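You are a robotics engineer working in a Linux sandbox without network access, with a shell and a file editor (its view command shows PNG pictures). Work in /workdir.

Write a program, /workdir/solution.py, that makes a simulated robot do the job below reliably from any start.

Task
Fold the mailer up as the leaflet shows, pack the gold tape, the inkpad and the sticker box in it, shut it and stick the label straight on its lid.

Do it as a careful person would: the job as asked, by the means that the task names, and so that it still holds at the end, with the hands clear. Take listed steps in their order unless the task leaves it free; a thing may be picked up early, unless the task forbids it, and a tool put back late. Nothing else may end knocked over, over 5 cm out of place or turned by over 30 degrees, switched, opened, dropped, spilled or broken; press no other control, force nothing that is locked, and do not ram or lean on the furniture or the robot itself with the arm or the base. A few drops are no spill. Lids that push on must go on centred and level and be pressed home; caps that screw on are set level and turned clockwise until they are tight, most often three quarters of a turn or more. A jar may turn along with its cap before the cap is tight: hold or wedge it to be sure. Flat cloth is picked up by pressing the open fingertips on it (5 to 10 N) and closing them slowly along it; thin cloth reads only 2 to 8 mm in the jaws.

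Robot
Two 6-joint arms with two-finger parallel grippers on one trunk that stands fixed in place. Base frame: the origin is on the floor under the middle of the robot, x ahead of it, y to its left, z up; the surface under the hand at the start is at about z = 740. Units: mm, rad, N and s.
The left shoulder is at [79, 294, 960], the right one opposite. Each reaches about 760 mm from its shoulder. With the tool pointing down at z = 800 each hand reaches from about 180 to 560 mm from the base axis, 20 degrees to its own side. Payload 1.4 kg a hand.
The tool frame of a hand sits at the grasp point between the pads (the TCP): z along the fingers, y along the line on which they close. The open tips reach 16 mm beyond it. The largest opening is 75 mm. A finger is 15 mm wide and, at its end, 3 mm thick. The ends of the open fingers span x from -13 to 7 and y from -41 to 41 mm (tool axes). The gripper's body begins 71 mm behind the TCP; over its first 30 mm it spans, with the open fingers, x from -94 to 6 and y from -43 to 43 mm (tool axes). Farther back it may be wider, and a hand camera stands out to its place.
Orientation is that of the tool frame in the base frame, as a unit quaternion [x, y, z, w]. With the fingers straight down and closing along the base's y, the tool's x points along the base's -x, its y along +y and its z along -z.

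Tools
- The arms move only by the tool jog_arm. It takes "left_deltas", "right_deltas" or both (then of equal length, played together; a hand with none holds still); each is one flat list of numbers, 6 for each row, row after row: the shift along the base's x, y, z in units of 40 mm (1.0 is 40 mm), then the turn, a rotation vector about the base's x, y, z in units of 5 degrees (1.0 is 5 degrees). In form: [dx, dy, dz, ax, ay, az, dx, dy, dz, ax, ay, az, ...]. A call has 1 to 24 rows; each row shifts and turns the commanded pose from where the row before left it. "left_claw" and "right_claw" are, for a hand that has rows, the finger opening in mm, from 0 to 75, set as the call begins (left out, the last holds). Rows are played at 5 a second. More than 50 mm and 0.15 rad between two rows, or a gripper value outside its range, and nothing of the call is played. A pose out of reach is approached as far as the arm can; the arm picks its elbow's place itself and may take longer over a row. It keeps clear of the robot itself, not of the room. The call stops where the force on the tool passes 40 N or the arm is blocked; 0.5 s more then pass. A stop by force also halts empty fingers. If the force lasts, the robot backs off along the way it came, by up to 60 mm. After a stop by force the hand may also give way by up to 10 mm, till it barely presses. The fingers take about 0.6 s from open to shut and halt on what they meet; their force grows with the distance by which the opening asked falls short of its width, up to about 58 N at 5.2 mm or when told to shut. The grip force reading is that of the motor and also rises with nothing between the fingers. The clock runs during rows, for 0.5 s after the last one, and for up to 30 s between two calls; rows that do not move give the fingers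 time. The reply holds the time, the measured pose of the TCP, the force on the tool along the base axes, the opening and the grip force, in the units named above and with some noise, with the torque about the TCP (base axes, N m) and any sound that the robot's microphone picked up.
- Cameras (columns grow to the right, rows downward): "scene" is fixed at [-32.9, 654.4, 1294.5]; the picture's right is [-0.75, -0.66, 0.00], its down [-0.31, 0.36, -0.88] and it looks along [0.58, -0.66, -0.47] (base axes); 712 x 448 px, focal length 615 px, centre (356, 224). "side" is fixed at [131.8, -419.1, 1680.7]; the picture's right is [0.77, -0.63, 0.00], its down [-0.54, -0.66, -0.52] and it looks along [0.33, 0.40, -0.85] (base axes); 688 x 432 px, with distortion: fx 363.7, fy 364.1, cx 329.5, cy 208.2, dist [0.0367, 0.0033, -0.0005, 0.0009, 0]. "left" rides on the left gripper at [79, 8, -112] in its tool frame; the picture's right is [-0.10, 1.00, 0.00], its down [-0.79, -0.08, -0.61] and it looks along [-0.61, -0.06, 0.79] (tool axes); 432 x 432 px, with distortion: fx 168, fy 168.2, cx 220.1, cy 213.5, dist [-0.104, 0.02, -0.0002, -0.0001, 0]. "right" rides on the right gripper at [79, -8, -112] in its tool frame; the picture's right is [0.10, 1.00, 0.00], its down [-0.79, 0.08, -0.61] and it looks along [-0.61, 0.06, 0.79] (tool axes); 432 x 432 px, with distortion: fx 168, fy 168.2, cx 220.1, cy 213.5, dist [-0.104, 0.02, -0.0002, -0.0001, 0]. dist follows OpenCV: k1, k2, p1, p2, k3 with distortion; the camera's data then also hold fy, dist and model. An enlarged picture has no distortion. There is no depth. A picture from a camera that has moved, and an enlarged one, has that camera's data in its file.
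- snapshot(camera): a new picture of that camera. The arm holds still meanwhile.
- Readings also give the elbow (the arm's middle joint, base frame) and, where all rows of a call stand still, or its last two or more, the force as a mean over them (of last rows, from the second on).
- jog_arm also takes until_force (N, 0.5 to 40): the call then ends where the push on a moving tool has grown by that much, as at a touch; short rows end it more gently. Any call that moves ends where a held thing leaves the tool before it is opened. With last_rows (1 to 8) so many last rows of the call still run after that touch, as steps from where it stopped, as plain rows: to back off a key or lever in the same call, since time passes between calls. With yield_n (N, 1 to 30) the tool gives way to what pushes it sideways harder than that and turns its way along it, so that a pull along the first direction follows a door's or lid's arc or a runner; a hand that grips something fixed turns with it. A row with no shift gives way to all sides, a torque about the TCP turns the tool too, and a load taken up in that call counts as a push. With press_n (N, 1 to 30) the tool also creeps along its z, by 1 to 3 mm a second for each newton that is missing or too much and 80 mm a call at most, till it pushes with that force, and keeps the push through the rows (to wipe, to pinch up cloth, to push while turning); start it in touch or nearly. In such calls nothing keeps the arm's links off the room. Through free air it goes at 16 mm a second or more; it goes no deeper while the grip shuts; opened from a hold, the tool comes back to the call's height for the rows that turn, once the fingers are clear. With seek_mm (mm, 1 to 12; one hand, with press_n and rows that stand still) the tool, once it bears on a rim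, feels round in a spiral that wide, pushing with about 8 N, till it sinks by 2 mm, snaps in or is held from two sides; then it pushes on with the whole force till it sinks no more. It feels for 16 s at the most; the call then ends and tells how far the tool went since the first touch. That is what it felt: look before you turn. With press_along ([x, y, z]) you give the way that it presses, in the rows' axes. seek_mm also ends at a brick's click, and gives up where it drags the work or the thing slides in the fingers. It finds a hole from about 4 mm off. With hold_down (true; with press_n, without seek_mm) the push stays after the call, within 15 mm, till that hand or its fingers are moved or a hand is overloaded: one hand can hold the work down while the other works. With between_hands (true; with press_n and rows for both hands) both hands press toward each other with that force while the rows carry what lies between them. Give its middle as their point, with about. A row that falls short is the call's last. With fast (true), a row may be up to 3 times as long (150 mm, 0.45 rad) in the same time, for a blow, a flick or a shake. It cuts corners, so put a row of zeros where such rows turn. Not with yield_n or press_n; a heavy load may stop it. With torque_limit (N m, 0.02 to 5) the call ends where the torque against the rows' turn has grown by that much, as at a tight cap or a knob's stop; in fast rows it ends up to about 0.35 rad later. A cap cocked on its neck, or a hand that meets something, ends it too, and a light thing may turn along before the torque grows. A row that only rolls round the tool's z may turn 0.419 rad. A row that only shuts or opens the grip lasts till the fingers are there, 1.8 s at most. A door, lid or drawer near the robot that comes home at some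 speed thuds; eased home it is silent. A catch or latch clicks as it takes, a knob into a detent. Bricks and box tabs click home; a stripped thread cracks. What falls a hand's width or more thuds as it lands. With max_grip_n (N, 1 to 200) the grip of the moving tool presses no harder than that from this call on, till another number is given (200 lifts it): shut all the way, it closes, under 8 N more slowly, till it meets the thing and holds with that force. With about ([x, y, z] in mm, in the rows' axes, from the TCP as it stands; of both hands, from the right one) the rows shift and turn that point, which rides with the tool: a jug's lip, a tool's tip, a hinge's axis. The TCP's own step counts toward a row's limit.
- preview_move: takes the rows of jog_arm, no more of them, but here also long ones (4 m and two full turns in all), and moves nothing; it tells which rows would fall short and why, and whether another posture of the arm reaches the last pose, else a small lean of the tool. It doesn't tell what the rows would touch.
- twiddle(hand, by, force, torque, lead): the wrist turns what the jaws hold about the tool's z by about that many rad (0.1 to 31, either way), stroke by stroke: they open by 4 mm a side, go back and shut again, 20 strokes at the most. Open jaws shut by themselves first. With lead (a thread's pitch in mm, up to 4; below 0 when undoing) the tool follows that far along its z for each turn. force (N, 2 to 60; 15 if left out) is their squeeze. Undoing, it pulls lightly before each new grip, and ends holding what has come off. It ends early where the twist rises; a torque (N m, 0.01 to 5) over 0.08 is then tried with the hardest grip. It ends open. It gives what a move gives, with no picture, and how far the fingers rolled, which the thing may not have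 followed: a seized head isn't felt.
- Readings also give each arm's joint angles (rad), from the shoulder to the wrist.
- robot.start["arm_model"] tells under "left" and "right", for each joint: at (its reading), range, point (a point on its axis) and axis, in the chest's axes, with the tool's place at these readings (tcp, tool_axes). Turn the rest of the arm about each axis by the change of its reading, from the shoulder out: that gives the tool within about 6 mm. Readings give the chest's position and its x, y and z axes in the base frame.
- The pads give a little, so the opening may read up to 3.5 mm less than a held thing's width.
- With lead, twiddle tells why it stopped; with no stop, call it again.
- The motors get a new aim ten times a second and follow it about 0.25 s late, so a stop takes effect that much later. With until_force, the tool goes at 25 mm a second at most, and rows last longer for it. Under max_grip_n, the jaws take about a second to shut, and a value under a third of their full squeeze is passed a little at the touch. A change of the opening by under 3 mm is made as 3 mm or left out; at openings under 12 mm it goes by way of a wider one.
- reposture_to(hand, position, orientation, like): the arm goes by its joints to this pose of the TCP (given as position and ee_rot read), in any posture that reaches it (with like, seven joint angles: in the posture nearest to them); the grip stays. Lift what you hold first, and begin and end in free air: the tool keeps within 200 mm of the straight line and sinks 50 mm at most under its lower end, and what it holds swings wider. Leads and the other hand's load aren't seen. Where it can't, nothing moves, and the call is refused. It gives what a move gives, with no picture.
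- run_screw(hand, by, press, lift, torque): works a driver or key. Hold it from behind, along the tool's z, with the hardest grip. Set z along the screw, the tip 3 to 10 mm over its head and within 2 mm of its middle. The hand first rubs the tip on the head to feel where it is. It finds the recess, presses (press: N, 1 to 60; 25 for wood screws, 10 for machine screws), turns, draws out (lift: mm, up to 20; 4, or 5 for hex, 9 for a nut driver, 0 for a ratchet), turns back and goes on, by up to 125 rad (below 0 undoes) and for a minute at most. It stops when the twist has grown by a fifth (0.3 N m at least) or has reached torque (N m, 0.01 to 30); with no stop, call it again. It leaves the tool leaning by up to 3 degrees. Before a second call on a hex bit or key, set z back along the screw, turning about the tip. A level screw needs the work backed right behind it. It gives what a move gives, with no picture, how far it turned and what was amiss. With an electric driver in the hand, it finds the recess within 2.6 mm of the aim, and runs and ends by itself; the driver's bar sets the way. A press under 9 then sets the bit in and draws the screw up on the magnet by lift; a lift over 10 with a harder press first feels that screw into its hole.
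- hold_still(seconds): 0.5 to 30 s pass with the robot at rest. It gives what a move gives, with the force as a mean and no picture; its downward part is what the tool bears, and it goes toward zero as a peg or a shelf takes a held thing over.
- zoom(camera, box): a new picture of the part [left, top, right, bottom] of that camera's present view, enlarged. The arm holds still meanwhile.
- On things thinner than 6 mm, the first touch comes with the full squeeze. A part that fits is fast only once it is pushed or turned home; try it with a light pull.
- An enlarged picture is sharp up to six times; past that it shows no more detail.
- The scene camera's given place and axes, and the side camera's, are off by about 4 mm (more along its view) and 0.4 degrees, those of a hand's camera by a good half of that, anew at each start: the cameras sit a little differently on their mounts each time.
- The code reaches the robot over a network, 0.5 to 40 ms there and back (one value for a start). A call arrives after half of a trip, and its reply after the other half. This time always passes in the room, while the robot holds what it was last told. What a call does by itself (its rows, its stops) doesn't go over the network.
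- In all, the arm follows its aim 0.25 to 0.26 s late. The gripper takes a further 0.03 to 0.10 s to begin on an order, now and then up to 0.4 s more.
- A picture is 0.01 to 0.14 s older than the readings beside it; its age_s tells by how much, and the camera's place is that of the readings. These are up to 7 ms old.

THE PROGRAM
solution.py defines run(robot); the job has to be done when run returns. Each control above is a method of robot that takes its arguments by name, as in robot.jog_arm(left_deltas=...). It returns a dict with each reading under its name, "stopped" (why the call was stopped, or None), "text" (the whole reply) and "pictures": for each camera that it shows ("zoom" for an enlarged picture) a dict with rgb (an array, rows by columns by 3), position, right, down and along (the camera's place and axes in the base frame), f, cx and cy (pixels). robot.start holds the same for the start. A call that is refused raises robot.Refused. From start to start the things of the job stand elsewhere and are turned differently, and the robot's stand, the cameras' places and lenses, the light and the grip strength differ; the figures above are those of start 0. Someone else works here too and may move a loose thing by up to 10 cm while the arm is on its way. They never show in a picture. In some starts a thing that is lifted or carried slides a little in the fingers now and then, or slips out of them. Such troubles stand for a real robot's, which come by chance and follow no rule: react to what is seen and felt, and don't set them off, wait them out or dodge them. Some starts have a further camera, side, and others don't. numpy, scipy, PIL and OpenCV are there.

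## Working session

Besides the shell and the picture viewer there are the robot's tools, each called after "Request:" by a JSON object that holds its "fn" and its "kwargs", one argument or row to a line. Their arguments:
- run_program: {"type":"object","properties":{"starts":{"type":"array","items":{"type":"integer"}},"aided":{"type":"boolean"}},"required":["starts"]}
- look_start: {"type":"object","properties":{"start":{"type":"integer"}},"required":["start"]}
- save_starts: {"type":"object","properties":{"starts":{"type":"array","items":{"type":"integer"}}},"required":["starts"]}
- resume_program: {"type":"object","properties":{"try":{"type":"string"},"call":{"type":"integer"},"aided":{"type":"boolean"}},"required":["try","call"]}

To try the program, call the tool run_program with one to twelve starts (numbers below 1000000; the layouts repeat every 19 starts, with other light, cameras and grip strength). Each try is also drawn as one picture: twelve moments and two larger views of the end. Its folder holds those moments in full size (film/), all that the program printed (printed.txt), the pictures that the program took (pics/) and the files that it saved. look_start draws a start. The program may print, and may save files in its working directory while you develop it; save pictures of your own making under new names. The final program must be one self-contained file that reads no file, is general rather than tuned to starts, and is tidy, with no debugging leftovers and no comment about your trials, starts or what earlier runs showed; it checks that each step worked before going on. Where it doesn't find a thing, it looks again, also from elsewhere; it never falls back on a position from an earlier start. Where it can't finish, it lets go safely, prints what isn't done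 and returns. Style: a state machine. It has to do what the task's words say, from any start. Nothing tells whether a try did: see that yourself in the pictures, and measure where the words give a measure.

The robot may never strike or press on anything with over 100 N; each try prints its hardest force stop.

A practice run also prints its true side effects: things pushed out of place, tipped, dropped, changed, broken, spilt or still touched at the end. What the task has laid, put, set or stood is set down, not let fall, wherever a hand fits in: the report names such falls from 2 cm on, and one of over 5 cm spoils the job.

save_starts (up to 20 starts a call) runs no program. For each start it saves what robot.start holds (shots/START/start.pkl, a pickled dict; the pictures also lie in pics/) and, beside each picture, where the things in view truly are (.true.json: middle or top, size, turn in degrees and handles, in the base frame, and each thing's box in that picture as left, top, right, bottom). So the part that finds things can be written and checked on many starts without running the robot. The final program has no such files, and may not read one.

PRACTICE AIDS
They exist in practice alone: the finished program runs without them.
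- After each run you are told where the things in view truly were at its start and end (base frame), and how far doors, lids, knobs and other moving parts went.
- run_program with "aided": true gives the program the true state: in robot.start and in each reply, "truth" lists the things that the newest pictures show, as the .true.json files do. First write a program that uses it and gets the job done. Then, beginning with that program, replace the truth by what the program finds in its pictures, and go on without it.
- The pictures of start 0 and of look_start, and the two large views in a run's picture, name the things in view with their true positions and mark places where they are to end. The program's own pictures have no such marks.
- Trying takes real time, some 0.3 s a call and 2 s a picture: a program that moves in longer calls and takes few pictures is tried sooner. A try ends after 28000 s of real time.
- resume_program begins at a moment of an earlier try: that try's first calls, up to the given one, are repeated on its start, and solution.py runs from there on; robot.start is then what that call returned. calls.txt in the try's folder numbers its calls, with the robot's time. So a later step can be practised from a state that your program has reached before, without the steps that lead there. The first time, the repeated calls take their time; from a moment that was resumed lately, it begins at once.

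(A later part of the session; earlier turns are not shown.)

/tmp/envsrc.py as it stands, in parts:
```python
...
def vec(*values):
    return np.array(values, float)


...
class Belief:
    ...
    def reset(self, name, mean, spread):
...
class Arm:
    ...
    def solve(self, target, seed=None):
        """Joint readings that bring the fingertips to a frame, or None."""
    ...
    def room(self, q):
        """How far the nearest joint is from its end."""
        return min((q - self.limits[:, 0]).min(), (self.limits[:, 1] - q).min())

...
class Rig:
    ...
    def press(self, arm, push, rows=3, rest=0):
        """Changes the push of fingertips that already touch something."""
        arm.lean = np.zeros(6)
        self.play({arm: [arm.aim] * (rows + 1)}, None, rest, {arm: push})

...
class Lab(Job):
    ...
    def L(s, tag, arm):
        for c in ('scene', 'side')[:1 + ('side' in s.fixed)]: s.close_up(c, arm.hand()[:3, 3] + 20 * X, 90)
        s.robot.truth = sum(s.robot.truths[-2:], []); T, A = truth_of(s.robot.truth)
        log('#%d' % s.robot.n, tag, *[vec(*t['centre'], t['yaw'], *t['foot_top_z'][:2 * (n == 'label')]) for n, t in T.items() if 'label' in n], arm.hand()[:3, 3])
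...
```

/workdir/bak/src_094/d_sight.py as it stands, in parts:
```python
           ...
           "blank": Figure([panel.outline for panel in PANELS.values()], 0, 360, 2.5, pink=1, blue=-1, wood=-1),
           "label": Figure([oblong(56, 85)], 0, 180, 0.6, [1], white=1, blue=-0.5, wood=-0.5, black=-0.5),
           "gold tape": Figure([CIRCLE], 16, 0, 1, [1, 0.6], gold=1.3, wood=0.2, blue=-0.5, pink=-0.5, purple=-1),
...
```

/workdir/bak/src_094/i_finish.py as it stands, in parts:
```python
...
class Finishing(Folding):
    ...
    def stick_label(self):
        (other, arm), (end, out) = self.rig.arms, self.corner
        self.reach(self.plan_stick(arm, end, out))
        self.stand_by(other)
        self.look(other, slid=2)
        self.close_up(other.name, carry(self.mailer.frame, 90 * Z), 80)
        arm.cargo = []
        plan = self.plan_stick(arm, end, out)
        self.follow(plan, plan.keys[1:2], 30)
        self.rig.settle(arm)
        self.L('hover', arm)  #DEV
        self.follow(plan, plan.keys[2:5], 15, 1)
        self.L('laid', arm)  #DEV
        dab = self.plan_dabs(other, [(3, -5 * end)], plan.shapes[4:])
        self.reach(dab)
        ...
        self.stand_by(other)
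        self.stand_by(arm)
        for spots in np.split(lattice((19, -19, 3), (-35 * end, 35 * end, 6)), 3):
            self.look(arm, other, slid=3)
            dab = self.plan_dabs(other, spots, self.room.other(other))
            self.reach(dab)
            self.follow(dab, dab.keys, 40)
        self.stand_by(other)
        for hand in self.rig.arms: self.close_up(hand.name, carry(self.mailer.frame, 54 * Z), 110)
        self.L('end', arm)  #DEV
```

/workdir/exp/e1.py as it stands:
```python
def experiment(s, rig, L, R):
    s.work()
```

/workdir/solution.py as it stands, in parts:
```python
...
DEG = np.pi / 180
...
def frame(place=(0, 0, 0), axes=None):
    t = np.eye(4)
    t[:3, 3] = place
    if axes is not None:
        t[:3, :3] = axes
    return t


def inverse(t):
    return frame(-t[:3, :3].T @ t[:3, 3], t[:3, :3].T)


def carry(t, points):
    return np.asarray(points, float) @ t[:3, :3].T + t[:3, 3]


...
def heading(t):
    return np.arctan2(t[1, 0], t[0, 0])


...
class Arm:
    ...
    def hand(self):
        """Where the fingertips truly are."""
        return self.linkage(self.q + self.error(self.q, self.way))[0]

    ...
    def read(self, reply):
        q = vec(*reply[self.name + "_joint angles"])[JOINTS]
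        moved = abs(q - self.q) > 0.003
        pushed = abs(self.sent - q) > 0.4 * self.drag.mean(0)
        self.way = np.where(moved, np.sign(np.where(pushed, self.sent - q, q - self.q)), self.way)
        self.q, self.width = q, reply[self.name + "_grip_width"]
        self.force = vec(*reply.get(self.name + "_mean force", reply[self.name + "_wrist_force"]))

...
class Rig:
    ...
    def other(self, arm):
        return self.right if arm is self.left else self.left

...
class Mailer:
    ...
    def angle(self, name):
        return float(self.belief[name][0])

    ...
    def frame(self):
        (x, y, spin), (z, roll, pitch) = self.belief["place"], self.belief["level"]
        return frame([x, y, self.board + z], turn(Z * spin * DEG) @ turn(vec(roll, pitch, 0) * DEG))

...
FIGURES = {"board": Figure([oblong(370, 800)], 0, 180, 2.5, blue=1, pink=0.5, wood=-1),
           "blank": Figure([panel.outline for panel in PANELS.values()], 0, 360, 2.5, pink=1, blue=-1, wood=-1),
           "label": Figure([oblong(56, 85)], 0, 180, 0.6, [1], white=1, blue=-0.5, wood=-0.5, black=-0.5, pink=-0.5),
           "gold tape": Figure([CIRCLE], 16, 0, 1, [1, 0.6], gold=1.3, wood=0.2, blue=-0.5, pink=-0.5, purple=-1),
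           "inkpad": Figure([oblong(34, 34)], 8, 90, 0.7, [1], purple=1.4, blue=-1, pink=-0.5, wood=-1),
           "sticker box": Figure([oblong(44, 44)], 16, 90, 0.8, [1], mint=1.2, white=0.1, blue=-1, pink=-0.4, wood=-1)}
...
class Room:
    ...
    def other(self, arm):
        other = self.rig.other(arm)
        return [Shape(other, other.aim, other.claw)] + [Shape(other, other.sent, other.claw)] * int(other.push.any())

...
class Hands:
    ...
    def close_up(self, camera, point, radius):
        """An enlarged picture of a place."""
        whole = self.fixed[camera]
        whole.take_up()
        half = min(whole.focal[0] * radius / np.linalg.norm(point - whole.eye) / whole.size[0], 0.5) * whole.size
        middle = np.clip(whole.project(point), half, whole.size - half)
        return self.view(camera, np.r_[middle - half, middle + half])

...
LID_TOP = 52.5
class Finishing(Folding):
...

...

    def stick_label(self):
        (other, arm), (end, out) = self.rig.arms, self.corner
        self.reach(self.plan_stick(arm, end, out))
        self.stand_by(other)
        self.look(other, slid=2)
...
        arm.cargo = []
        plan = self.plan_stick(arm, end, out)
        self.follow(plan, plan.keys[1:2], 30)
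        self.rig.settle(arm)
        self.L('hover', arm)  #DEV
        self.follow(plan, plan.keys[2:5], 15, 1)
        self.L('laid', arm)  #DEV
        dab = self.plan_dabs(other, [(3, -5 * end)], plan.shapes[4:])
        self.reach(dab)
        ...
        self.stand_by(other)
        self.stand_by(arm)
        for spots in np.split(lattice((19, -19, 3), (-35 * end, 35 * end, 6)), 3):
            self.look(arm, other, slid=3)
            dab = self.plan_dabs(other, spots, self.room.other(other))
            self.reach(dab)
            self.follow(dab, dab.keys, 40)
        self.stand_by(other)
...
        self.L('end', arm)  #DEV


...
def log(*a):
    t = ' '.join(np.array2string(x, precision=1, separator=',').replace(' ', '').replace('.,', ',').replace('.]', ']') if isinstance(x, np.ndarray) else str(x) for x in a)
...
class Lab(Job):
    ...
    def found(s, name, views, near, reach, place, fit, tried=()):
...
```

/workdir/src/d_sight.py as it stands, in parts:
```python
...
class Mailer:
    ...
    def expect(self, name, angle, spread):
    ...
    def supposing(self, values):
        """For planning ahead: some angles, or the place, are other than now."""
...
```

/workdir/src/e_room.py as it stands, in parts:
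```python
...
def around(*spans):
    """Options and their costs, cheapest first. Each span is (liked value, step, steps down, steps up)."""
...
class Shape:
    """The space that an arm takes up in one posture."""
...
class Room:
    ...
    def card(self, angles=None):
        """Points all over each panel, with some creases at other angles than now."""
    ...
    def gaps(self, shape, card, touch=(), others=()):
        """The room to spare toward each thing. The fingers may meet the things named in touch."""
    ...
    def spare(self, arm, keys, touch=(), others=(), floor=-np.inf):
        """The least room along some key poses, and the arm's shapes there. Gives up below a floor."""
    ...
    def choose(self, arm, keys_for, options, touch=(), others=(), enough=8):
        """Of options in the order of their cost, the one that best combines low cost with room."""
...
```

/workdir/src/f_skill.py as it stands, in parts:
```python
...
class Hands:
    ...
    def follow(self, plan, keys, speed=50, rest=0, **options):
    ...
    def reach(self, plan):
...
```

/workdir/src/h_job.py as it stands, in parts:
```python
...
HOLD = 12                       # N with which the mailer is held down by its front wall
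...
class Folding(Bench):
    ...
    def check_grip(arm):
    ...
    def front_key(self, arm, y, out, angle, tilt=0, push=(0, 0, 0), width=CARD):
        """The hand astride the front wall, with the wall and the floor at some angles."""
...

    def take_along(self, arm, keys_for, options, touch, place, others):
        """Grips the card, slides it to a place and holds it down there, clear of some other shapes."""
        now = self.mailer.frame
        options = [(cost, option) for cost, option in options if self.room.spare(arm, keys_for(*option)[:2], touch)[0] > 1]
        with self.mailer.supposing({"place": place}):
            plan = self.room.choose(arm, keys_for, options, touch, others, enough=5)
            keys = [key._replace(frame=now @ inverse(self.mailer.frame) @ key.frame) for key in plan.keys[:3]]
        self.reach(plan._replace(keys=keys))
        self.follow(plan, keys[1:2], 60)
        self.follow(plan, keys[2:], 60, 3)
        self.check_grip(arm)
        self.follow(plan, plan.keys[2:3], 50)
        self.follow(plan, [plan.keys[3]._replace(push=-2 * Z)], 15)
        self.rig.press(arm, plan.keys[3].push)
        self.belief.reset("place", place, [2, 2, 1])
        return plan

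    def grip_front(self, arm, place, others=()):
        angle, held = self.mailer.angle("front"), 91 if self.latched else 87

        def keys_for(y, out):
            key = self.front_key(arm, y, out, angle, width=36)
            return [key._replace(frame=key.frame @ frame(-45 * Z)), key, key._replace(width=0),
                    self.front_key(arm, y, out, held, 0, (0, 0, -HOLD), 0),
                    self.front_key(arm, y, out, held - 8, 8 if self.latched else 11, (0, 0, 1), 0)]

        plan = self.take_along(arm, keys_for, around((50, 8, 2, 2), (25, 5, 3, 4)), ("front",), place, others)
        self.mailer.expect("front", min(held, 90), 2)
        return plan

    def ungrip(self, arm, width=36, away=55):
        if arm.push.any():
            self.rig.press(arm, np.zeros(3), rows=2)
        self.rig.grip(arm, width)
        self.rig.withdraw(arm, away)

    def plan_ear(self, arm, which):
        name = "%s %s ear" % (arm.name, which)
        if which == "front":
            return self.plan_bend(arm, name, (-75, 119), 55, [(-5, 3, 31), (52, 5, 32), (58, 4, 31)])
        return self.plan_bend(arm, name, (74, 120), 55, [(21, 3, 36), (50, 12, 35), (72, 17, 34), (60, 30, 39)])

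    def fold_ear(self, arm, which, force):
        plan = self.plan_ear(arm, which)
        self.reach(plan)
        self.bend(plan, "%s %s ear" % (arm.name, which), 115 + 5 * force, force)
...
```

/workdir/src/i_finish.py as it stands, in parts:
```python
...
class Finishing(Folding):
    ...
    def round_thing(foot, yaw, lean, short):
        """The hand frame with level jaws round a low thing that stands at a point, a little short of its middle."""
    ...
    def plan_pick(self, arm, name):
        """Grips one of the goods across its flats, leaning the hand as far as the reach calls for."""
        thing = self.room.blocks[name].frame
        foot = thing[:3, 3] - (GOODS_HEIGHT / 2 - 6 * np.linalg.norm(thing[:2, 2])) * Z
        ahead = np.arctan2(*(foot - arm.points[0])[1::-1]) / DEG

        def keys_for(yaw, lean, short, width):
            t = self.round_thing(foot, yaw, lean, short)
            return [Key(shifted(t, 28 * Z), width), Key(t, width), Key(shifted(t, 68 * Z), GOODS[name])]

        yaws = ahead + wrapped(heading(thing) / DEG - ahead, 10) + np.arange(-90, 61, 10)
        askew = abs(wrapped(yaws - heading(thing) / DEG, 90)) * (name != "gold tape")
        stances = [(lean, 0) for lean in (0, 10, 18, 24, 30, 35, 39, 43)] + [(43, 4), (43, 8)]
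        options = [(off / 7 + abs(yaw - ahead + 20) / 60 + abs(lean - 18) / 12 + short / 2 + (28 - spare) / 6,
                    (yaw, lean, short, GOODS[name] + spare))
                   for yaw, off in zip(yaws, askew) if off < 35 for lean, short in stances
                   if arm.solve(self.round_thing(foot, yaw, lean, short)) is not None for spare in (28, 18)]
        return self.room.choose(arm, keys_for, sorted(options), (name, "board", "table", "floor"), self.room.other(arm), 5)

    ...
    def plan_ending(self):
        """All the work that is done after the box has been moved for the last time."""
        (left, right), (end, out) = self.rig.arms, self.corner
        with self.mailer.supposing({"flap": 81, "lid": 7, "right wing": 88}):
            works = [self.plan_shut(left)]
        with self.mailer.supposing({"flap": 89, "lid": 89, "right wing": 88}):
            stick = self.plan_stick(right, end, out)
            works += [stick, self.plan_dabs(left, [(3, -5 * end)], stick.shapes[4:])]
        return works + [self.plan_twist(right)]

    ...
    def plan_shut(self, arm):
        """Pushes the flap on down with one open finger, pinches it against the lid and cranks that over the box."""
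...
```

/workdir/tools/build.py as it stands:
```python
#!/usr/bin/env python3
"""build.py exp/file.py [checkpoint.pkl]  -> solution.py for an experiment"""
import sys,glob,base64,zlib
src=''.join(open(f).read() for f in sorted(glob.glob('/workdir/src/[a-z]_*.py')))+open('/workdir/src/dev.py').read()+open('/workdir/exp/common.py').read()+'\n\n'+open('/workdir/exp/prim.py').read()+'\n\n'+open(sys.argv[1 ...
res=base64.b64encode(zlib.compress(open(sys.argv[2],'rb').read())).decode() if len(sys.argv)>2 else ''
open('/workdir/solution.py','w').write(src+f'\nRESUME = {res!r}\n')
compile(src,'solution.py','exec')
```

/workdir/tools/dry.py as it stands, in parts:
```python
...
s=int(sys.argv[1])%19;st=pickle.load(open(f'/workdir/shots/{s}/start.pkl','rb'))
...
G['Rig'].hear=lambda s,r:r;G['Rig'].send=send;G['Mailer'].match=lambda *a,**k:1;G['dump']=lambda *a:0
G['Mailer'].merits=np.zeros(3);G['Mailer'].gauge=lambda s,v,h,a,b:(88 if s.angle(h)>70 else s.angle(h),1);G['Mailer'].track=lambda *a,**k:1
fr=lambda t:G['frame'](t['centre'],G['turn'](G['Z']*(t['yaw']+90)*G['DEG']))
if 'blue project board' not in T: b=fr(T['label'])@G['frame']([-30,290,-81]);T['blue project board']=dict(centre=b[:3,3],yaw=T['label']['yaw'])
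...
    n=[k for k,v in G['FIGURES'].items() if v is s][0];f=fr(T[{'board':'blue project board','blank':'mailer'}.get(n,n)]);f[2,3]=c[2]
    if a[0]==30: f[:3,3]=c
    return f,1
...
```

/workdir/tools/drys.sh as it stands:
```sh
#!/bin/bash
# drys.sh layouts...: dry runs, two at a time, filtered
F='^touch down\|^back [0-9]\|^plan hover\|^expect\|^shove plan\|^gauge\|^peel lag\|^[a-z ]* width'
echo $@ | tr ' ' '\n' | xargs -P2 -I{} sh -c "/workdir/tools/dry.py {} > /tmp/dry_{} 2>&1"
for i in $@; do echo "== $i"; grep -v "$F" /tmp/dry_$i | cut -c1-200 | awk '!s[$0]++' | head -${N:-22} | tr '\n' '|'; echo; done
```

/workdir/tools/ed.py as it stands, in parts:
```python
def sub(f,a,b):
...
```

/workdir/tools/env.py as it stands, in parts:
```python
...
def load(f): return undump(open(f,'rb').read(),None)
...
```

```bash
cd /workdir; cat > /tmp/p.py <<'E'
exec(open('/workdir/tools/ed.py').read())
sub('d','white=1, blue=-0.5, wood=-0.5, black=-0.5)','white=1, blue=-0.5, wood=-0.5, black=-0.5, pink=-0.5)')
sub('i','''    def stick_label(self):
''','''    def gauge_label(self, expected, *arms):
        """How the label lies in the frame where it is expected, and how clearly some hands' cameras show it."""
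        views = [self.close_up(arm.name, expected[:3, 3], 100) for arm in arms]
        place, fit = FIGURES["label"].find(views, expected[:3, 3], 20, 0, 25, expected[:3, :3])
        self.found("label", views, expected, 20, place, fit, [(0, fit, 0)])  #DEV
        log('label off', (inverse(expected) @ place)[:3, 3], '%.1f' % (heading(inverse(expected) @ place) / DEG))  #DEV
        return inverse(expected) @ place, fit

    def stick_label(self):
''')
sub('i','''        self.close_up(other.name, carry(self.mailer.frame, 90 * Z), 80)
''','''        self.gauge_label(arm.hand() @ arm.cargo[0][0], other)
        self.gauge_label(arm.hand() @ arm.cargo[0][0], arm)
''')
sub('i','''        for hand in self.rig.arms: self.close_up(hand.name, carry(self.mailer.frame, 54 * Z), 110)
''','''        self.gauge_label(self.mailer.frame @ frame(LID_TOP * Z), *self.rig.arms)
''')
sub('tools/dry.py','def find(s,views,c,*a):','def find(s,views,c,*a,**kw):')
sub('tools/dry.py','gauge=lambda s,v,h,a,b:(88,1)','gauge=lambda s,v,h,a,b:(88 if s.angle(h)>70 else s.angle(h),1)')
E
python3 /tmp/p.py; cat > tools/final.py <<'E'
#!/usr/bin/env python3
"""final.py [out] -> the stripped program"""
import glob,sys
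src=''.join(open(f).read() for f in sorted(glob.glob('/workdir/src/[a-z]_*.py')))
src=''.join(l for l in src.splitlines(True) if not l.rstrip().endswith('#DEV'))
compile(src,'solution.py','exec');open(sys.argv[1] if sys.argv[1:] else '/workdir/solution.py','w').write(src)
E
chmod +x tools/final.py; tools/final.py /tmp/final.py; tools/build.py exp/e1.py; time N=30 tools/drys.sh 4 13 9 11
```

```text
== 4
survey; arrange; placed [262,-26,1] edge 10|no plan plan_shove l [(-inf, ('reach', 0), [-0.0, 0.0])] (-31.0, ('trunk', 3), [180.0, 8.0])|no plan plan_shove r [(-37.0, ('trunk', 3), [-0.0, 0.0])] (-8.0, ('trunk', 3), [20.0, -16.0])|no plan plan_shove r [(-inf, ('reach', 5), [85.0, 0.0])] (-16.0, ('trunk', 2), [85.0, 8.0])|placed [272,-25.4,-4.7] edge 25|no plan plan_shove l [(-inf, ('reach', 0), [-83.0, 0.0])] (-23.0, ('trunk', 0), [-83.0, 22.0])|placed [297,-26.7,9.6] edge 38|no plan plan_shove r [(-inf, ('reach', 6), [91.0, 0.0])] (-8.0, ('trunk', 2), [91.0, 8.0])|placed [311.7,-23.9,1] edge 59|no plan plan_shove l [(-15.0, ('trunk', 0), [-91.0, 0.0])] (-7.0, ('trunk', 0), [-91.0, -16.0])|plan plan_shove r [88.9,-16] room -1 trunk 0|placed [314.7,-16.7,3.7] edge 60|plan plan_shove r [91.6,-16] room -1 trunk 0|plan plan_shove l [-89,-16] room -2 trunk 0|plan plan_shove r [91,-16] room -5 trunk 0|plan plan_shove l [-83.6,-8] room -3 trunk 0|placed [332.3,-19.4,9.1] edge 74|placed [356.6,-1.8,0.9] edge 105|raise_walls; hoist [45,25,67]|place [380,20,0] 5.7|front_wall; #72 gauge front 65.0 1.00 true None|#79 gauge front 88 1.00 true None|back_wall; left_ears; #87 gauge left front ear -12.0 1.00 true None|#87 gauge left back ear -10.0 1.00 true None|place [405,20,0] 4.5|#96 gauge left front ear 88 1.00 true None|#96 gauge left back ear 88 1.00 true None|left_wall; back 86 front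 87|left_tab; right_ears; #107 gauge right front ear -12.0 1.00 true None|#107 gauge right back ear -10.0 1.00 true None|
== 13
survey; arrange; placed [470,29,1] edge 10|raise_walls; hoist [45,25,62]|place [430,50,0] 5.0|front_wall; #36 gauge front 65.0 1.00 true None|#43 gauge front 88 1.00 true None|back_wall; left_ears; #51 gauge left front ear -12.0 1.00 true None|#51 gauge left back ear -10.0 1.00 true None|place [430,20,0] 4.2|#60 gauge left front ear 88 1.00 true None|#60 gauge left back ear 88 1.00 true None|left_wall; back 86 front 87|left_tab; right_ears; #71 gauge right front ear -12.0 1.00 true None|#71 gauge right back ear -10.0 1.00 true None|place [430,50,0] 3.8|#80 gauge right front ear 88 1.00 true None|#80 gauge right back ear 88 1.00 true None|right_wall; back 89 front 90|right_tab; turn_box; no plan plan_pick l [] 0|turn box: the left hand has no room for this|TROUBLE sol.Trouble: the left hand has no room for this turn_box:2252 plan_pick:2230 choose:1194|turn_box1; no plan plan_pick l [] 0|turn_box2; no plan plan_pick l [] 0|turn_box3; no plan plan_pick l [] 0|Not done: turn box, first good, second good, third good, left wing, right wing, place box, flap, lid, peel label, stick label|dry done 545 s; cpu 46|
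== 9
survey; arrange; placed [350,-62,82] edge 141|placed [359.2,-64,66.8] edge 127|placed [366.4,-62,54.6] edge 120|placed [368.6,-32.4,42.4] edge 111|no plan plan_shove r [(-53.0, ('trunk', 2), [126.0, 0.0])] (-24.0, ('trunk', 0), [106.0, -8.0])|placed [369.9,-22.6,36.4] edge 109|no plan plan_shove r [(-inf, ('reach', 0), [33.0, 0.0])] (-inf, ('reach', 5), [13.0, 28.0])|placed [375.2,-24.5,30.2] edge 112|placed [364.7,-14.8,29.3] edge 101|no plan plan_shove l [(-inf, ('reach', 0), [-73.0, 0.0])] (-inf, ('reach', 0), [-53.0, 28.0])|placed [332,-1.3,10.6] edge 71|placed [356.7,2.5,-3.8] edge 105|raise_walls; hoist [45,25,62]|place [405,50,0] 5.7|front_wall; #84 gauge front 65.0 1.00 true None|#91 gauge front 88 1.00 true None|back_wall; left_ears; #99 gauge left front ear -12.0 1.00 true None|#99 gauge left back ear -10.0 1.00 true None|place [405,20,0] 4.5|#108 gauge left front ear 88 1.00 true None|#108 gauge left back ear 88 1.00 true None|left_wall; back 86 front 87|left_tab; right_ears; #119 gauge right front ear -12.0 1.00 true None|#119 gauge right back ear -10.0 1.00 true None|place [380,110,12] 2.2|#128 gauge right front ear 88 1.00 true None|#128 gauge right back ear 88 1.00 true None|right_wall; back 89 front 90|right_tab; turn_box; place [405,20,40] 5.8|first_good; lies [186.7,56.1] [206.7,76]|
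== 11
survey; arrange; placed [323,-12,3] edge 10|placed [330.2,15.4,1.8] edge 19|placed [336.1,19.9,-1.2] edge 28|placed [387.2,0.4,3] edge 74|raise_walls; hoist [45,25,62]|place [380,20,0] 5.7|front_wall; #54 gauge front 65.0 1.00 true None|#61 gauge front 88 1.00 true None|back_wall; left_ears; #69 gauge left front ear -12.0 1.00 true None|#69 gauge left back ear -10.0 1.00 true None|place [405,20,0] 4.5|#78 gauge left front ear 88 1.00 true None|#78 gauge left back ear 88 1.00 true None|left_wall; back 86 front 87|left_tab; right_ears; #89 gauge right front ear -12.0 1.00 true None|#89 gauge right back ear -10.0 1.00 true None|place [405,50,-12] 3.6|#98 gauge right front ear 88 1.00 true None|#98 gauge right back ear 88 1.00 true None|right_wall; back 89 front 90|right_tab; turn_box; place [405,20,40] 5.8|first_good; lies [157.9,297] [177.8,317]|lies [-3,-50] [22.8,69.9]|second_good; lies [275.7,85.9] [296.7,106.9]|lies [-3,-4] [24,25]|third_good; lies [277.3,213.8] [308.4,244.8]|lies [-3,44] [34.1,75.1]|left_wing; place [405,20,0] 6.0|#132 gauge left wing 88 1.00 true None|right_wing; place [455,80,-12] 3.8|
real	4m51.513s
user	9m11.715s
sys	0m5.907s
```

```bash
cd /workdir; sed -i "s/^F='^touch down/F='gauge\\\\|^lies\\\\|^touch down/" tools/drys.sh; for i in 4 9 11; do grep -i "trouble\|dry done\|error" /tmp/dry_$i; done; cat > /tmp/a.py <<'E'
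exec(open('/workdir/tools/env.py').read())
s=load('runs/094_start51/ck_turn_box.pkl')[0];L=s.left;print(L.points[0],L.belief['left foot'],L.belief['left zero']);L.limits[2,0]=-.2
foot=vec(734,159,752);ahead=np.arctan2(*(foot-L.points[0])[1::-1])/DEG
for lean in (39,43,47,50):
    r=[]
    for short in (0,4,8,12,20):
        t=s.round_thing(foot,ahead,lean,short);q=L.solve(t);r.append(None if q is None else round(q[2],2))
    print(lean,r,{k:round(v) for k,v in s.room.gaps(Shape(L,q,60),s.room.card(),('board',)).items() if v<25})
E
python3 /tmp/a.py
```

```text
dry done 957 s; cpu 139
dry done 1015 s; cpu 224
dry done 917 s; cpu 151
[ 60.  300.1 919.1] [ 14.5  -9.7  -4.4   2.8 -15.3  -1.6] [  3.7  -1.1   6.   61.   41.8 -58.2]
39 [None, None, None, np.float64(0.42), np.float64(0.63)] {'board': 17, 'table': 12, 'gold tape': 2}
43 [np.float64(0.54), np.float64(0.63), np.float64(0.7), np.float64(0.76), np.float64(0.87)] {'board': 11, 'table': 12, 'gold tape': 2}
47 [np.float64(0.81), np.float64(0.86), np.float64(0.91), np.float64(0.95), np.float64(1.04)] {'board': 1, 'table': 12, 'gold tape': 2}
50 [np.float64(0.94), np.float64(0.98), np.float64(1.02), np.float64(1.06), np.float64(1.14)] {'board': -7, 'table': 5, 'gold tape': 2}
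```

```bash
cd /workdir; sed -i 's/\[(43, 4), (43, 8)\]/[(44, 4), (45, 8), (46, 12)]/' src/i_finish.py; tools/build.py exp/e1.py; N=40 tools/drys.sh 13 5 | cut -c1-1500
```

```text
== 13
survey; arrange; placed [470,29,1] edge 10|raise_walls; hoist [45,25,62]|place [430,50,0] 5.0|place [430,20,0] 4.2|left_wall; back 86 front 87|place [430,50,0] 3.8|right_wall; back 89 front 90|right_tab; turn_box; plan plan_pick l [-15,46,12,68] room -1 joints 2|place [480,20,40] -0.8|first_good; lies [282.4,-55.5] [302.3,75.3]|plan plan_pick l [-15,46,12,68] room -1 joints 2|second_good; lies [269.4,165.5] [290.3,186.4]|third_good; lies [237.7,244.4] [264.6,271.3]|left_wing; place [430,20,0] 5.7|no plan grip_front r [(-20.0, ('other arm', 4), [50.0, 20.0])] (-7.0, ('other arm', 4), [66.0, 20.0])|left wing: the right hand has no room for this|TROUBLE sol.Trouble: the right hand has no room for this fold_wing:2391 grip_front:2004 take_along:1983 choose:1194|left_wing1; place [430,20,0] 9.7|left_wing2; place [430,20,0] 13.7|left_wing3; place [430,20,0] 14.8|Not done: left wing, right wing, place box, flap, lid, peel label, stick label|dry done 644 s; cpu 89|
== 5
survey; arrange; placed [455,77,1] edge 10|raise_walls; hoist [45,25,62]|place [430,20,0] 5.7|place [405,50,0] 4.2|left_wall; back 86 front 87|place [405,80,0] 3.6|right_wall; back 89 front 90|right_tab; turn_box; place [455,20,40] -0.5|first_good; lies [333.5,-7] [362.2,35.7]|second_good; lies [419.7,136.1] [439.7,156.1]|third_good; lies [268,222.9] [290.1,245]|left_wing; place [430,20,0] 5.7|plan grip_front r [66,25] room -2 other arm 4|    near other left [26.  7.] row 0 of 2|    near other left [22.  6.] row 0 of 2|right_wing; place [430,20,-12] 4.7|place_box; flap; lid by hand 0.0|lid; peel_label; peel lag 0|stick_label; label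 off [162.5,-203.8,50.2] 12.3|label off [162.5,-203.8,50.2] 12.3|label off [178.3,-199.3,0] 13.0|dry done 854 s; cpu 79|
```

```bash
cd /workdir; cat > /tmp/p.py <<'E'
exec(open('/workdir/tools/ed.py').read())
import re
t=open('/workdir/src/h_job.py').read()
a=t.index('    def take_along(');b=t.index('    def ungrip(')
t=t[:a]+'''    def grip_front(self, arm, place, others=()):
        """Grips the front wall, slides the mailer to a place and holds it down there, clear of some other shapes."""
        now, angle, held = self.mailer.frame, self.mailer.angle("front"), 91 if self.latched else 87

        def keys_for(y, out):
            key = self.front_key(arm, y, out, angle, width=36)
            keys = [key._replace(frame=key.frame @ frame(-45 * Z)), key, key._replace(width=0),
                    self.front_key(arm, y, out, held, 0, (0, 0, -HOLD), 0)]
            if len(self.latched) < 2:                           # tipping the floor lets a finger get under a side strip
                keys.append(self.front_key(arm, y, out, held - 8, 8 if self.latched else 11, (0, 0, 1), 0))
            return keys

        options = [(cost, option) for cost, option in around((50, 8, 2, 2), (25, 5, 3, 4))
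                   if self.room.spare(arm, keys_for(*option)[:2], ("front",))[0] > -3]
        with self.mailer.supposing({"place": place}):
            plan = self.room.choose(arm, keys_for, options, ("front",), others, enough=5)
            keys = [key._replace(frame=now @ inverse(self.mailer.frame) @ key.frame) for key in plan.keys[:3]]
        self.reach(plan._replace(keys=keys))
        self.follow(plan, keys[1:2], 60)
        self.follow(plan, keys[2:], 60, 3)
        self.check_grip(arm)
        self.follow(plan, plan.keys[2:3], 50)
        self.follow(plan, [plan.keys[3]._replace(push=-2 * Z)], 15)
        self.rig.press(arm, plan.keys[3].push)
        self.belief.reset("place", place, [2, 2, 1])
        return plan

'''+t[b:]
open('/workdir/src/h_job.py','w').write(t)
E
python3 /tmp/p.py; grep -c take_along src/*.py | grep -v :0; tools/build.py exp/e1.py; N=40 tools/drys.sh 13 18 | grep -o "plan [^|]*\|TROUBLE[^|]*\|dry done[^|]*"
```

```text
plan plan_pick l [-15,46,12,68] room -1 joints 2
plan plan_pick l [-15,46,12,68] room -1 joints 2
plan plan_shut l [9,45,66] room -6 joints 0
dry done 852 s; cpu 70
dry done 852 s; cpu 74
```

```bash
cd /workdir; cat > /tmp/p.py <<'E'
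exec(open('/workdir/tools/ed.py').read())
sub('h','''        self.belief.reset("place", place, [2, 2, 1])
''','''        self.belief.reset("place", place, [2, 2, 1])
        self.mailer.expect("front", min(held, 90), 2)
''')
sub('i','''        with self.mailer.supposing({"flap": 81, "lid": 7, "right wing": 88}):
            works = [self.plan_shut(left)]
''','''        works = []
        for lid in (0, 7):
            with self.mailer.supposing({"flap": 77 + lid / 2, "lid": lid, "right wing": 88}):
                works.append(self.plan_shut(left))
''')
E
python3 /tmp/p.py; grep "right_wing" /tmp/dry_13; tools/build.py exp/e1.py; N=40 tools/drys.sh 13 12 | grep -o "right_wing[^|]*\|plan [^|]*\|TROUBLE[^|]*\|dry done[^|]*"
```

```text
right_wing; place [455,50,-12] 4.0
plan plan_pick l [-15,46,12,68] room -1 joints 2
plan plan_pick l [-15,46,12,68] room -1 joints 2
plan grip_front r [58,25] room -3 other arm 1
right_wing; place [430,50,0] 2.4
dry done 855 s; cpu 79
plan plan_hold r [107,0,-100,37] room -2 aim 1
plan plan_hold r [107,0,-100,37] room -2 aim 1
right_wing; place [430,20,0] 4.5
dry done 896 s; cpu 145
```

Request:
{"fn": "run_program", "kwargs": {
  "starts": [58,61,62,64,65,66,67,68,70,72,73,75],
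  "aided": true
}}

```text
start 58: the program ran to its end; ended at 1585 s after 878 calls; force stops 0; side effects: none; picture: runs/096_start58/film.png
truly, at the start (base frame, mm): mailer middle [554.0, 4.0, 753.0], turned 65.0 degrees; gold tape middle [442.0, 327.0, 760.0], turned -55.0 degrees; mailer inside top [550.0, 6.0, 755.0], turned 65.0 degrees; inkpad middle [641.0, 362.0, 760.0], turned -141.0 degrees; sticker box middle [535.0, 409.0, 760.0], turned -59.0 degrees; label middle [552.0, -266.0, 827.0], turned -86.0 degrees; mailer left inner wall middle [481.0, -154.0, 753.0], turned to -0.0 degrees (shut 90.0, open 0.0); label feeder middle [607.0, -262.0, 789.0], turned -86.0 degrees; mailer left wall top middle [493.0, -128.0, 753.0], turned to -0.0 degrees (shut 90.0, open 0.0); letter b peg middle [628.0, -563.0, 764.0], turned -180.0 degrees; mailer left outer wall middle [505.0, -102.0, 753.0], turned to 0.0 degrees (shut 90.0, open 0.0); mailer left back ear middle [439.0, -64.0, 753.0], turned to 0.0 degrees (shut 90.0, open 0.0); letter o peg middle [628.0, -605.0, 764.0], turned -90.0 degrees
truly, at the end (base frame, mm): mailer middle [440.0, 25.0, 753.0], turned -92.0 degrees; gold tape middle [438.0, 15.0, 763.0], turned -128.0 degrees; mailer inside top [444.0, 25.0, 755.0], turned -92.0 degrees; inkpad middle [436.0, -29.0, 763.0], turned 88.0 degrees; sticker box middle [440.0, 68.0, 763.0], turned 178.0 degrees; label middle [441.0, 24.0, 804.0], turned -92.0 degrees; mailer right wall top middle [437.0, -62.0, 804.0], turned to 92.0 degrees (shut 90.0, open 0.0); mailer left wall top middle [443.0, 113.0, 804.0], turned to 90.8 degrees (shut 90.0, open 0.0); mailer right front ear middle [407.0, -61.0, 778.0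], turned to 89.4 degrees (shut 90.0, open 0.0); mailer right outer wall middle [437.0, -66.0, 779.0], turned to 89.4 degrees (shut 90.0, open 0.0); mailer left front ear middle [414.0, 114.0, 778.0], turned to 89.4 degrees (shut 90.0, open 0.0); mailer right lid wing middle [438.0, -55.0, 784.0], turned to 88.7 degrees (shut 90.0, open 0.0); mailer right inner wall middle [437.0, -59.0, 780.0], turned to 87.2 degrees (shut 90.0, open 0.0); mailer left outer wall middle [443.0, 116.0, 779.0], turned to 89.4 degrees (shut 90.0, open 0.0); mailer left inner wall middle [443.0, 109.0, 780.0], turned to 88.4 degrees (shut 90.0, open 0.0); mailer left lid wing middle [443.0, 105.0, 784.0], turned to 88.7 degrees (shut 90.0, open 0.0)
truly, parts that move: mailer left inner wall turns from 90 (shut) to 0 (open) degrees: -0 at the start, -0 to 110.6 on the way, 88.4 at the end; mailer left wall top turns from 90 (shut) to 0 (open) degrees: -0 at the start, -0 to 99.1 on the way, 90.8 at the end; mailer left outer wall turns from 90 (shut) to 0 (open) degrees: 0 at the start, 0 to 90.5 on the way, 89.4 at the end; mailer left back ear turns from 90 (shut) to 0 (open) degrees: 0 at the start, -22.7 to 138.5 on the way, 89.4 at the end; mailer left lid wing turns from 90 (shut) to 0 (open) degrees: 0 at the start, -0.4 to 144.6 on the way, 88.7 at the end; mailer left front ear turns from 90 (shut) to 0 (open) degrees: -0 at the start, -15.2 to 154.1 on the way, 89.4 at the end; mailer back wall turns from 90 (shut) to 0 (open) degrees: -0 at the start, -0 to 148.5 on the way, 91.2 at the end; mailer lid turns from 90 (shut) to 0 (open) degrees: -0 at the start, -4.5 to 91.5 on the way, 91.5 at the end
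raise walls: a move was out of reach
raise walls: a move was out of reach

start 61: the program ran to its end; ended at 1255 s after 700 calls; force stops 0; side effects: none; picture: runs/096_start61/film.png
truly, at the start (base frame, mm): mailer middle [262.0, -26.0, 753.0], turned -89.0 degrees; gold tape middle [516.0, 194.0, 760.0], turned 162.0 degrees; mailer inside top [266.0, -26.0, 755.0], turned -89.0 degrees; inkpad middle [422.0, 306.0, 760.0], turned -100.0 degrees; sticker box middle [480.0, 290.0, 760.0], turned 177.0 degrees; label middle [371.0, -314.0, 827.0], turned -89.0 degrees; mailer right back ear middle [340.0, -134.0, 753.0], turned to 0.0 degrees (shut 90.0, open 0.0); mailer left inner wall middle [259.0, 148.0, 753.0], turned to -0.0 degrees (shut 90.0, open 0.0); mailer right outer wall middle [264.0, -142.0, 753.0], turned to 0.0 degrees (shut 90.0, open 0.0); mailer right wall top middle [265.0, -171.0, 753.0], turned to -0.0 degrees (shut 90.0, open 0.0); mailer left wall top middle [260.0, 120.0, 753.0], turned to -0.0 degrees (shut 90.0, open 0.0); mailer back wall middle [339.0, -24.0, 753.0], turned to -0.0 degrees (shut 90.0, open 0.0); mailer right inner wall middle [265.0, -199.0, 753.0], turned to -0.0 degrees (shut 90.0, open 0.0); mailer right lid wing middle [417.0, -121.0, 753.0], turned to 0.0 degrees (shut 90.0, open 0.0); mailer left back ear middle [336.0, 85.0, 753.0], turned to 0.0 degrees (shut 90.0, open 0.0); blue project board middle [335.0, -25.0, 746.0], turned -89.0 degrees
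truly, at the end (base frame, mm): mailer middle [409.0, 24.0, 753.0], turned -93.0 degrees; gold tape middle [403.0, -31.0, 763.0], turned 101.0 degrees; mailer inside top [413.0, 24.0, 755.0], turned -93.0 degrees; inkpad middle [405.0, 13.0, 763.0], turned 178.0 degrees; sticker box middle [407.0, 59.0, 763.0], turned 88.0 degrees; label middle [404.0, 26.0, 804.0], turned -93.0 degrees; mailer left wall top middle [413.0, 112.0, 805.0], turned to 89.0 degrees (shut 90.0, open 0.0); mailer right wall top middle [405.0, -64.0, 805.0], turned to 89.4 degrees (shut 90.0, open 0.0); mailer left front ear middle [384.0, 113.0, 778.0], turned to 89.4 degrees (shut 90.0, open 0.0); mailer right front ear middle [376.0, -62.0, 778.0], turned to 89.4 degrees (shut 90.0, open 0.0); mailer left outer wall middle [413.0, 115.0, 779.0], turned to 89.4 degrees (shut 90.0, open 0.0); mailer right outer wall middle [405.0, -67.0, 779.0], turned to 89.4 degrees (shut 90.0, open 0.0); mailer left inner wall middle [413.0, 108.0, 780.0], turned to 90.2 degrees (shut 90.0, open 0.0); mailer left lid wing middle [413.0, 103.0, 784.0], turned to 90.9 degrees (shut 90.0, open 0.0); mailer right inner wall middle [405.0, -60.0, 780.0], turned to 89.8 degrees (shut 90.0, open 0.0); mailer right lid wing middle [406.0, -55.0, 784.0], turned to 92.0 degrees (shut 90.0, open 0.0)
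truly, parts that move: mailer right back ear turns from 90 (shut) to 0 (open) degrees: 0 at the start, -28.1 to 139.9 on the way, 89.4 at the end; mailer left inner wall turns from 90 (shut) to 0 (open) degrees: -0 at the start, -0 to 112 on the way, 90.2 at the end; mailer right outer wall turns from 90 (shut) to 0 (open) degrees: 0 at the start, -0.5 to 90.5 on the way, 89.4 at the end; mailer right wall top turns from 90 (shut) to 0 (open) degrees: -0 at the start, -0 to 99.9 on the way, 89.4 at the end; mailer left wall top turns from 90 (shut) to 0 (open) degrees: -0 at the start, -0 to 98.6 on the way, 89 at the end; mailer back wall turns from 90 (shut) to 0 (open) degrees: -0 at the start, -0 to 148.4 on the way, 91.2 at the end; mailer right inner wall turns from 90 (shut) to 0 (open) degrees: -0 at the start, -0 to 109.5 on the way, 89.8 at the end; mailer right lid wing turns from 90 (shut) to 0 (open) degrees: 0 at the start, 0 to 155.3 on the way, 92 at the end

start 62: the program ran to its end; ended at 771 s after 442 calls; force stops 0; side effects: none; picture: runs/096_start62/film.png
truly, at the start (base frame, mm): mailer middle [455.0, 77.0, 753.0], turned -89.0 degrees; gold tape middle [689.0, 394.0, 760.0], turned -66.0 degrees; mailer inside top [459.0, 77.0, 755.0], turned -89.0 degrees; inkpad middle [517.0, 363.0, 760.0], turned -118.0 degrees; sticker box middle [715.0, 229.0, 759.0], turned -28.0 degrees; label middle [563.0, -212.0, 827.0], turned -89.0 degrees; mailer right front ear middle [381.0, -34.0, 753.0], turned to -0.0 degrees (shut 90.0, open 0.0); mailer front wall middle [379.0, 76.0, 753.0], turned to 0.0 degrees (shut 90.0, open 0.0); mailer right outer wall middle [457.0, -40.0, 753.0], turned to 0.0 degrees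 (shut 90.0, open 0.0); mailer right wall top middle [457.0, -68.0, 753.0], turned to -0.0 degrees (shut 90.0, open 0.0); mailer right inner wall middle [458.0, -96.0, 753.0], turned to -0.0 degrees (shut 90.0, open 0.0); mailer left front ear middle [378.0, 186.0, 753.0], turned to -0.0 degrees (shut 90.0, open 0.0); mailer right back ear middle [532.0, -32.0, 753.0], turned to 0.0 degrees (shut 90.0, open 0.0); mailer back wall middle [533.0, 78.0, 753.0], turned to -0.0 degrees (shut 90.0, open 0.0); blue project board middle [528.0, 78.0, 746.0], turned -89.0 degrees; mailer left outer wall middle [454.0, 193.0, 753.0], turned to 0.0 degrees (shut 90.0, open 0.0)
truly, at the end (base frame, mm): mailer middle [456.0, 18.0, 753.0], turned -49.0 degrees; gold tape middle [689.0, 394.0, 760.0], turned -66.0 degrees; mailer inside top [459.0, 21.0, 755.0], turned -49.0 degrees; inkpad middle [517.0, 363.0, 760.0], turned -118.0 degrees; sticker box middle [755.0, 177.0, 748.0], turned -53.0 degrees; label middle [563.0, -212.0, 827.0], turned -89.0 degrees; mailer left lid wing middle [432.0, 126.0, 855.0], turned to 1.4 degrees (shut 90.0, open 0.0); mailer left wall top middle [399.0, 85.0, 804.0], turned to 91.0 degrees (shut 90.0, open 0.0); mailer right front ear middle [491.0, -67.0, 777.0], turned to 89.4 degrees (shut 90.0, open 0.0); mailer right wall top middle [513.0, -48.0, 805.0], turned to 90.0 degrees (shut 90.0, open 0.0); mailer left front ear middle [377.0, 66.0, 777.0], turned to 89.4 degrees (shut 90.0, open 0.0); mailer left outer wall middle [397.0, 87.0, 779.0], turned to 89.4 degrees (shut 90.0, open 0.0); label feeder middle [618.0, -211.0, 789.0], turned -89.0 degrees; mailer left inner wall middle [401.0, 82.0, 780.0], turned to 88.2 degrees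 (shut 90.0, open 0.0); mailer right outer wall middle [515.0, -51.0, 779.0], turned to 89.4 degrees (shut 90.0, open 0.0); mailer right inner wall middle [511.0, -46.0, 780.0], turned to 89.2 degrees (shut 90.0, open 0.0)
truly, parts that move: mailer right front ear turns from 90 (shut) to 0 (open) degrees: -0 at the start, -14 to 148.2 on the way, 89.4 at the end; mailer front wall turns from 90 (shut) to 0 (open) degrees: 0 at the start, 0 to 141.3 on the way, 90.6 at the end; mailer right outer wall turns from 90 (shut) to 0 (open) degrees: 0 at the start, 0 to 90.5 on the way, 89.4 at the end; mailer right wall top turns from 90 (shut) to 0 (open) degrees: -0 at the start, -0 to 98.8 on the way, 90 at the end; mailer right inner wall turns from 90 (shut) to 0 (open) degrees: -0 at the start, -0 to 110.1 on the way, 89.2 at the end; mailer left front ear turns from 90 (shut) to 0 (open) degrees: -0 at the start, -14 to 152.3 on the way, 89.4 at the end; mailer right back ear turns from 90 (shut) to 0 (open) degrees: 0 at the start, -29.9 to 137.6 on the way, 89.4 at the end; mailer back wall turns from 90 (shut) to 0 (open) degrees: -0 at the start, -0 to 148.8 on the way, 89.5 at the end
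first good: the sticker box has slipped out of the fingers
first good: the left hand has no room for this
first good: the left hand has no room for this
first good: the left hand has no room for this
Not done: first good, second good, third good, left wing, right wing, place box, flap, lid, peel label, stick label

start 64: the program ran to its end; ended at 1229 s after 648 calls; force stops 0; side effects: none; picture: runs/096_start64/film.png
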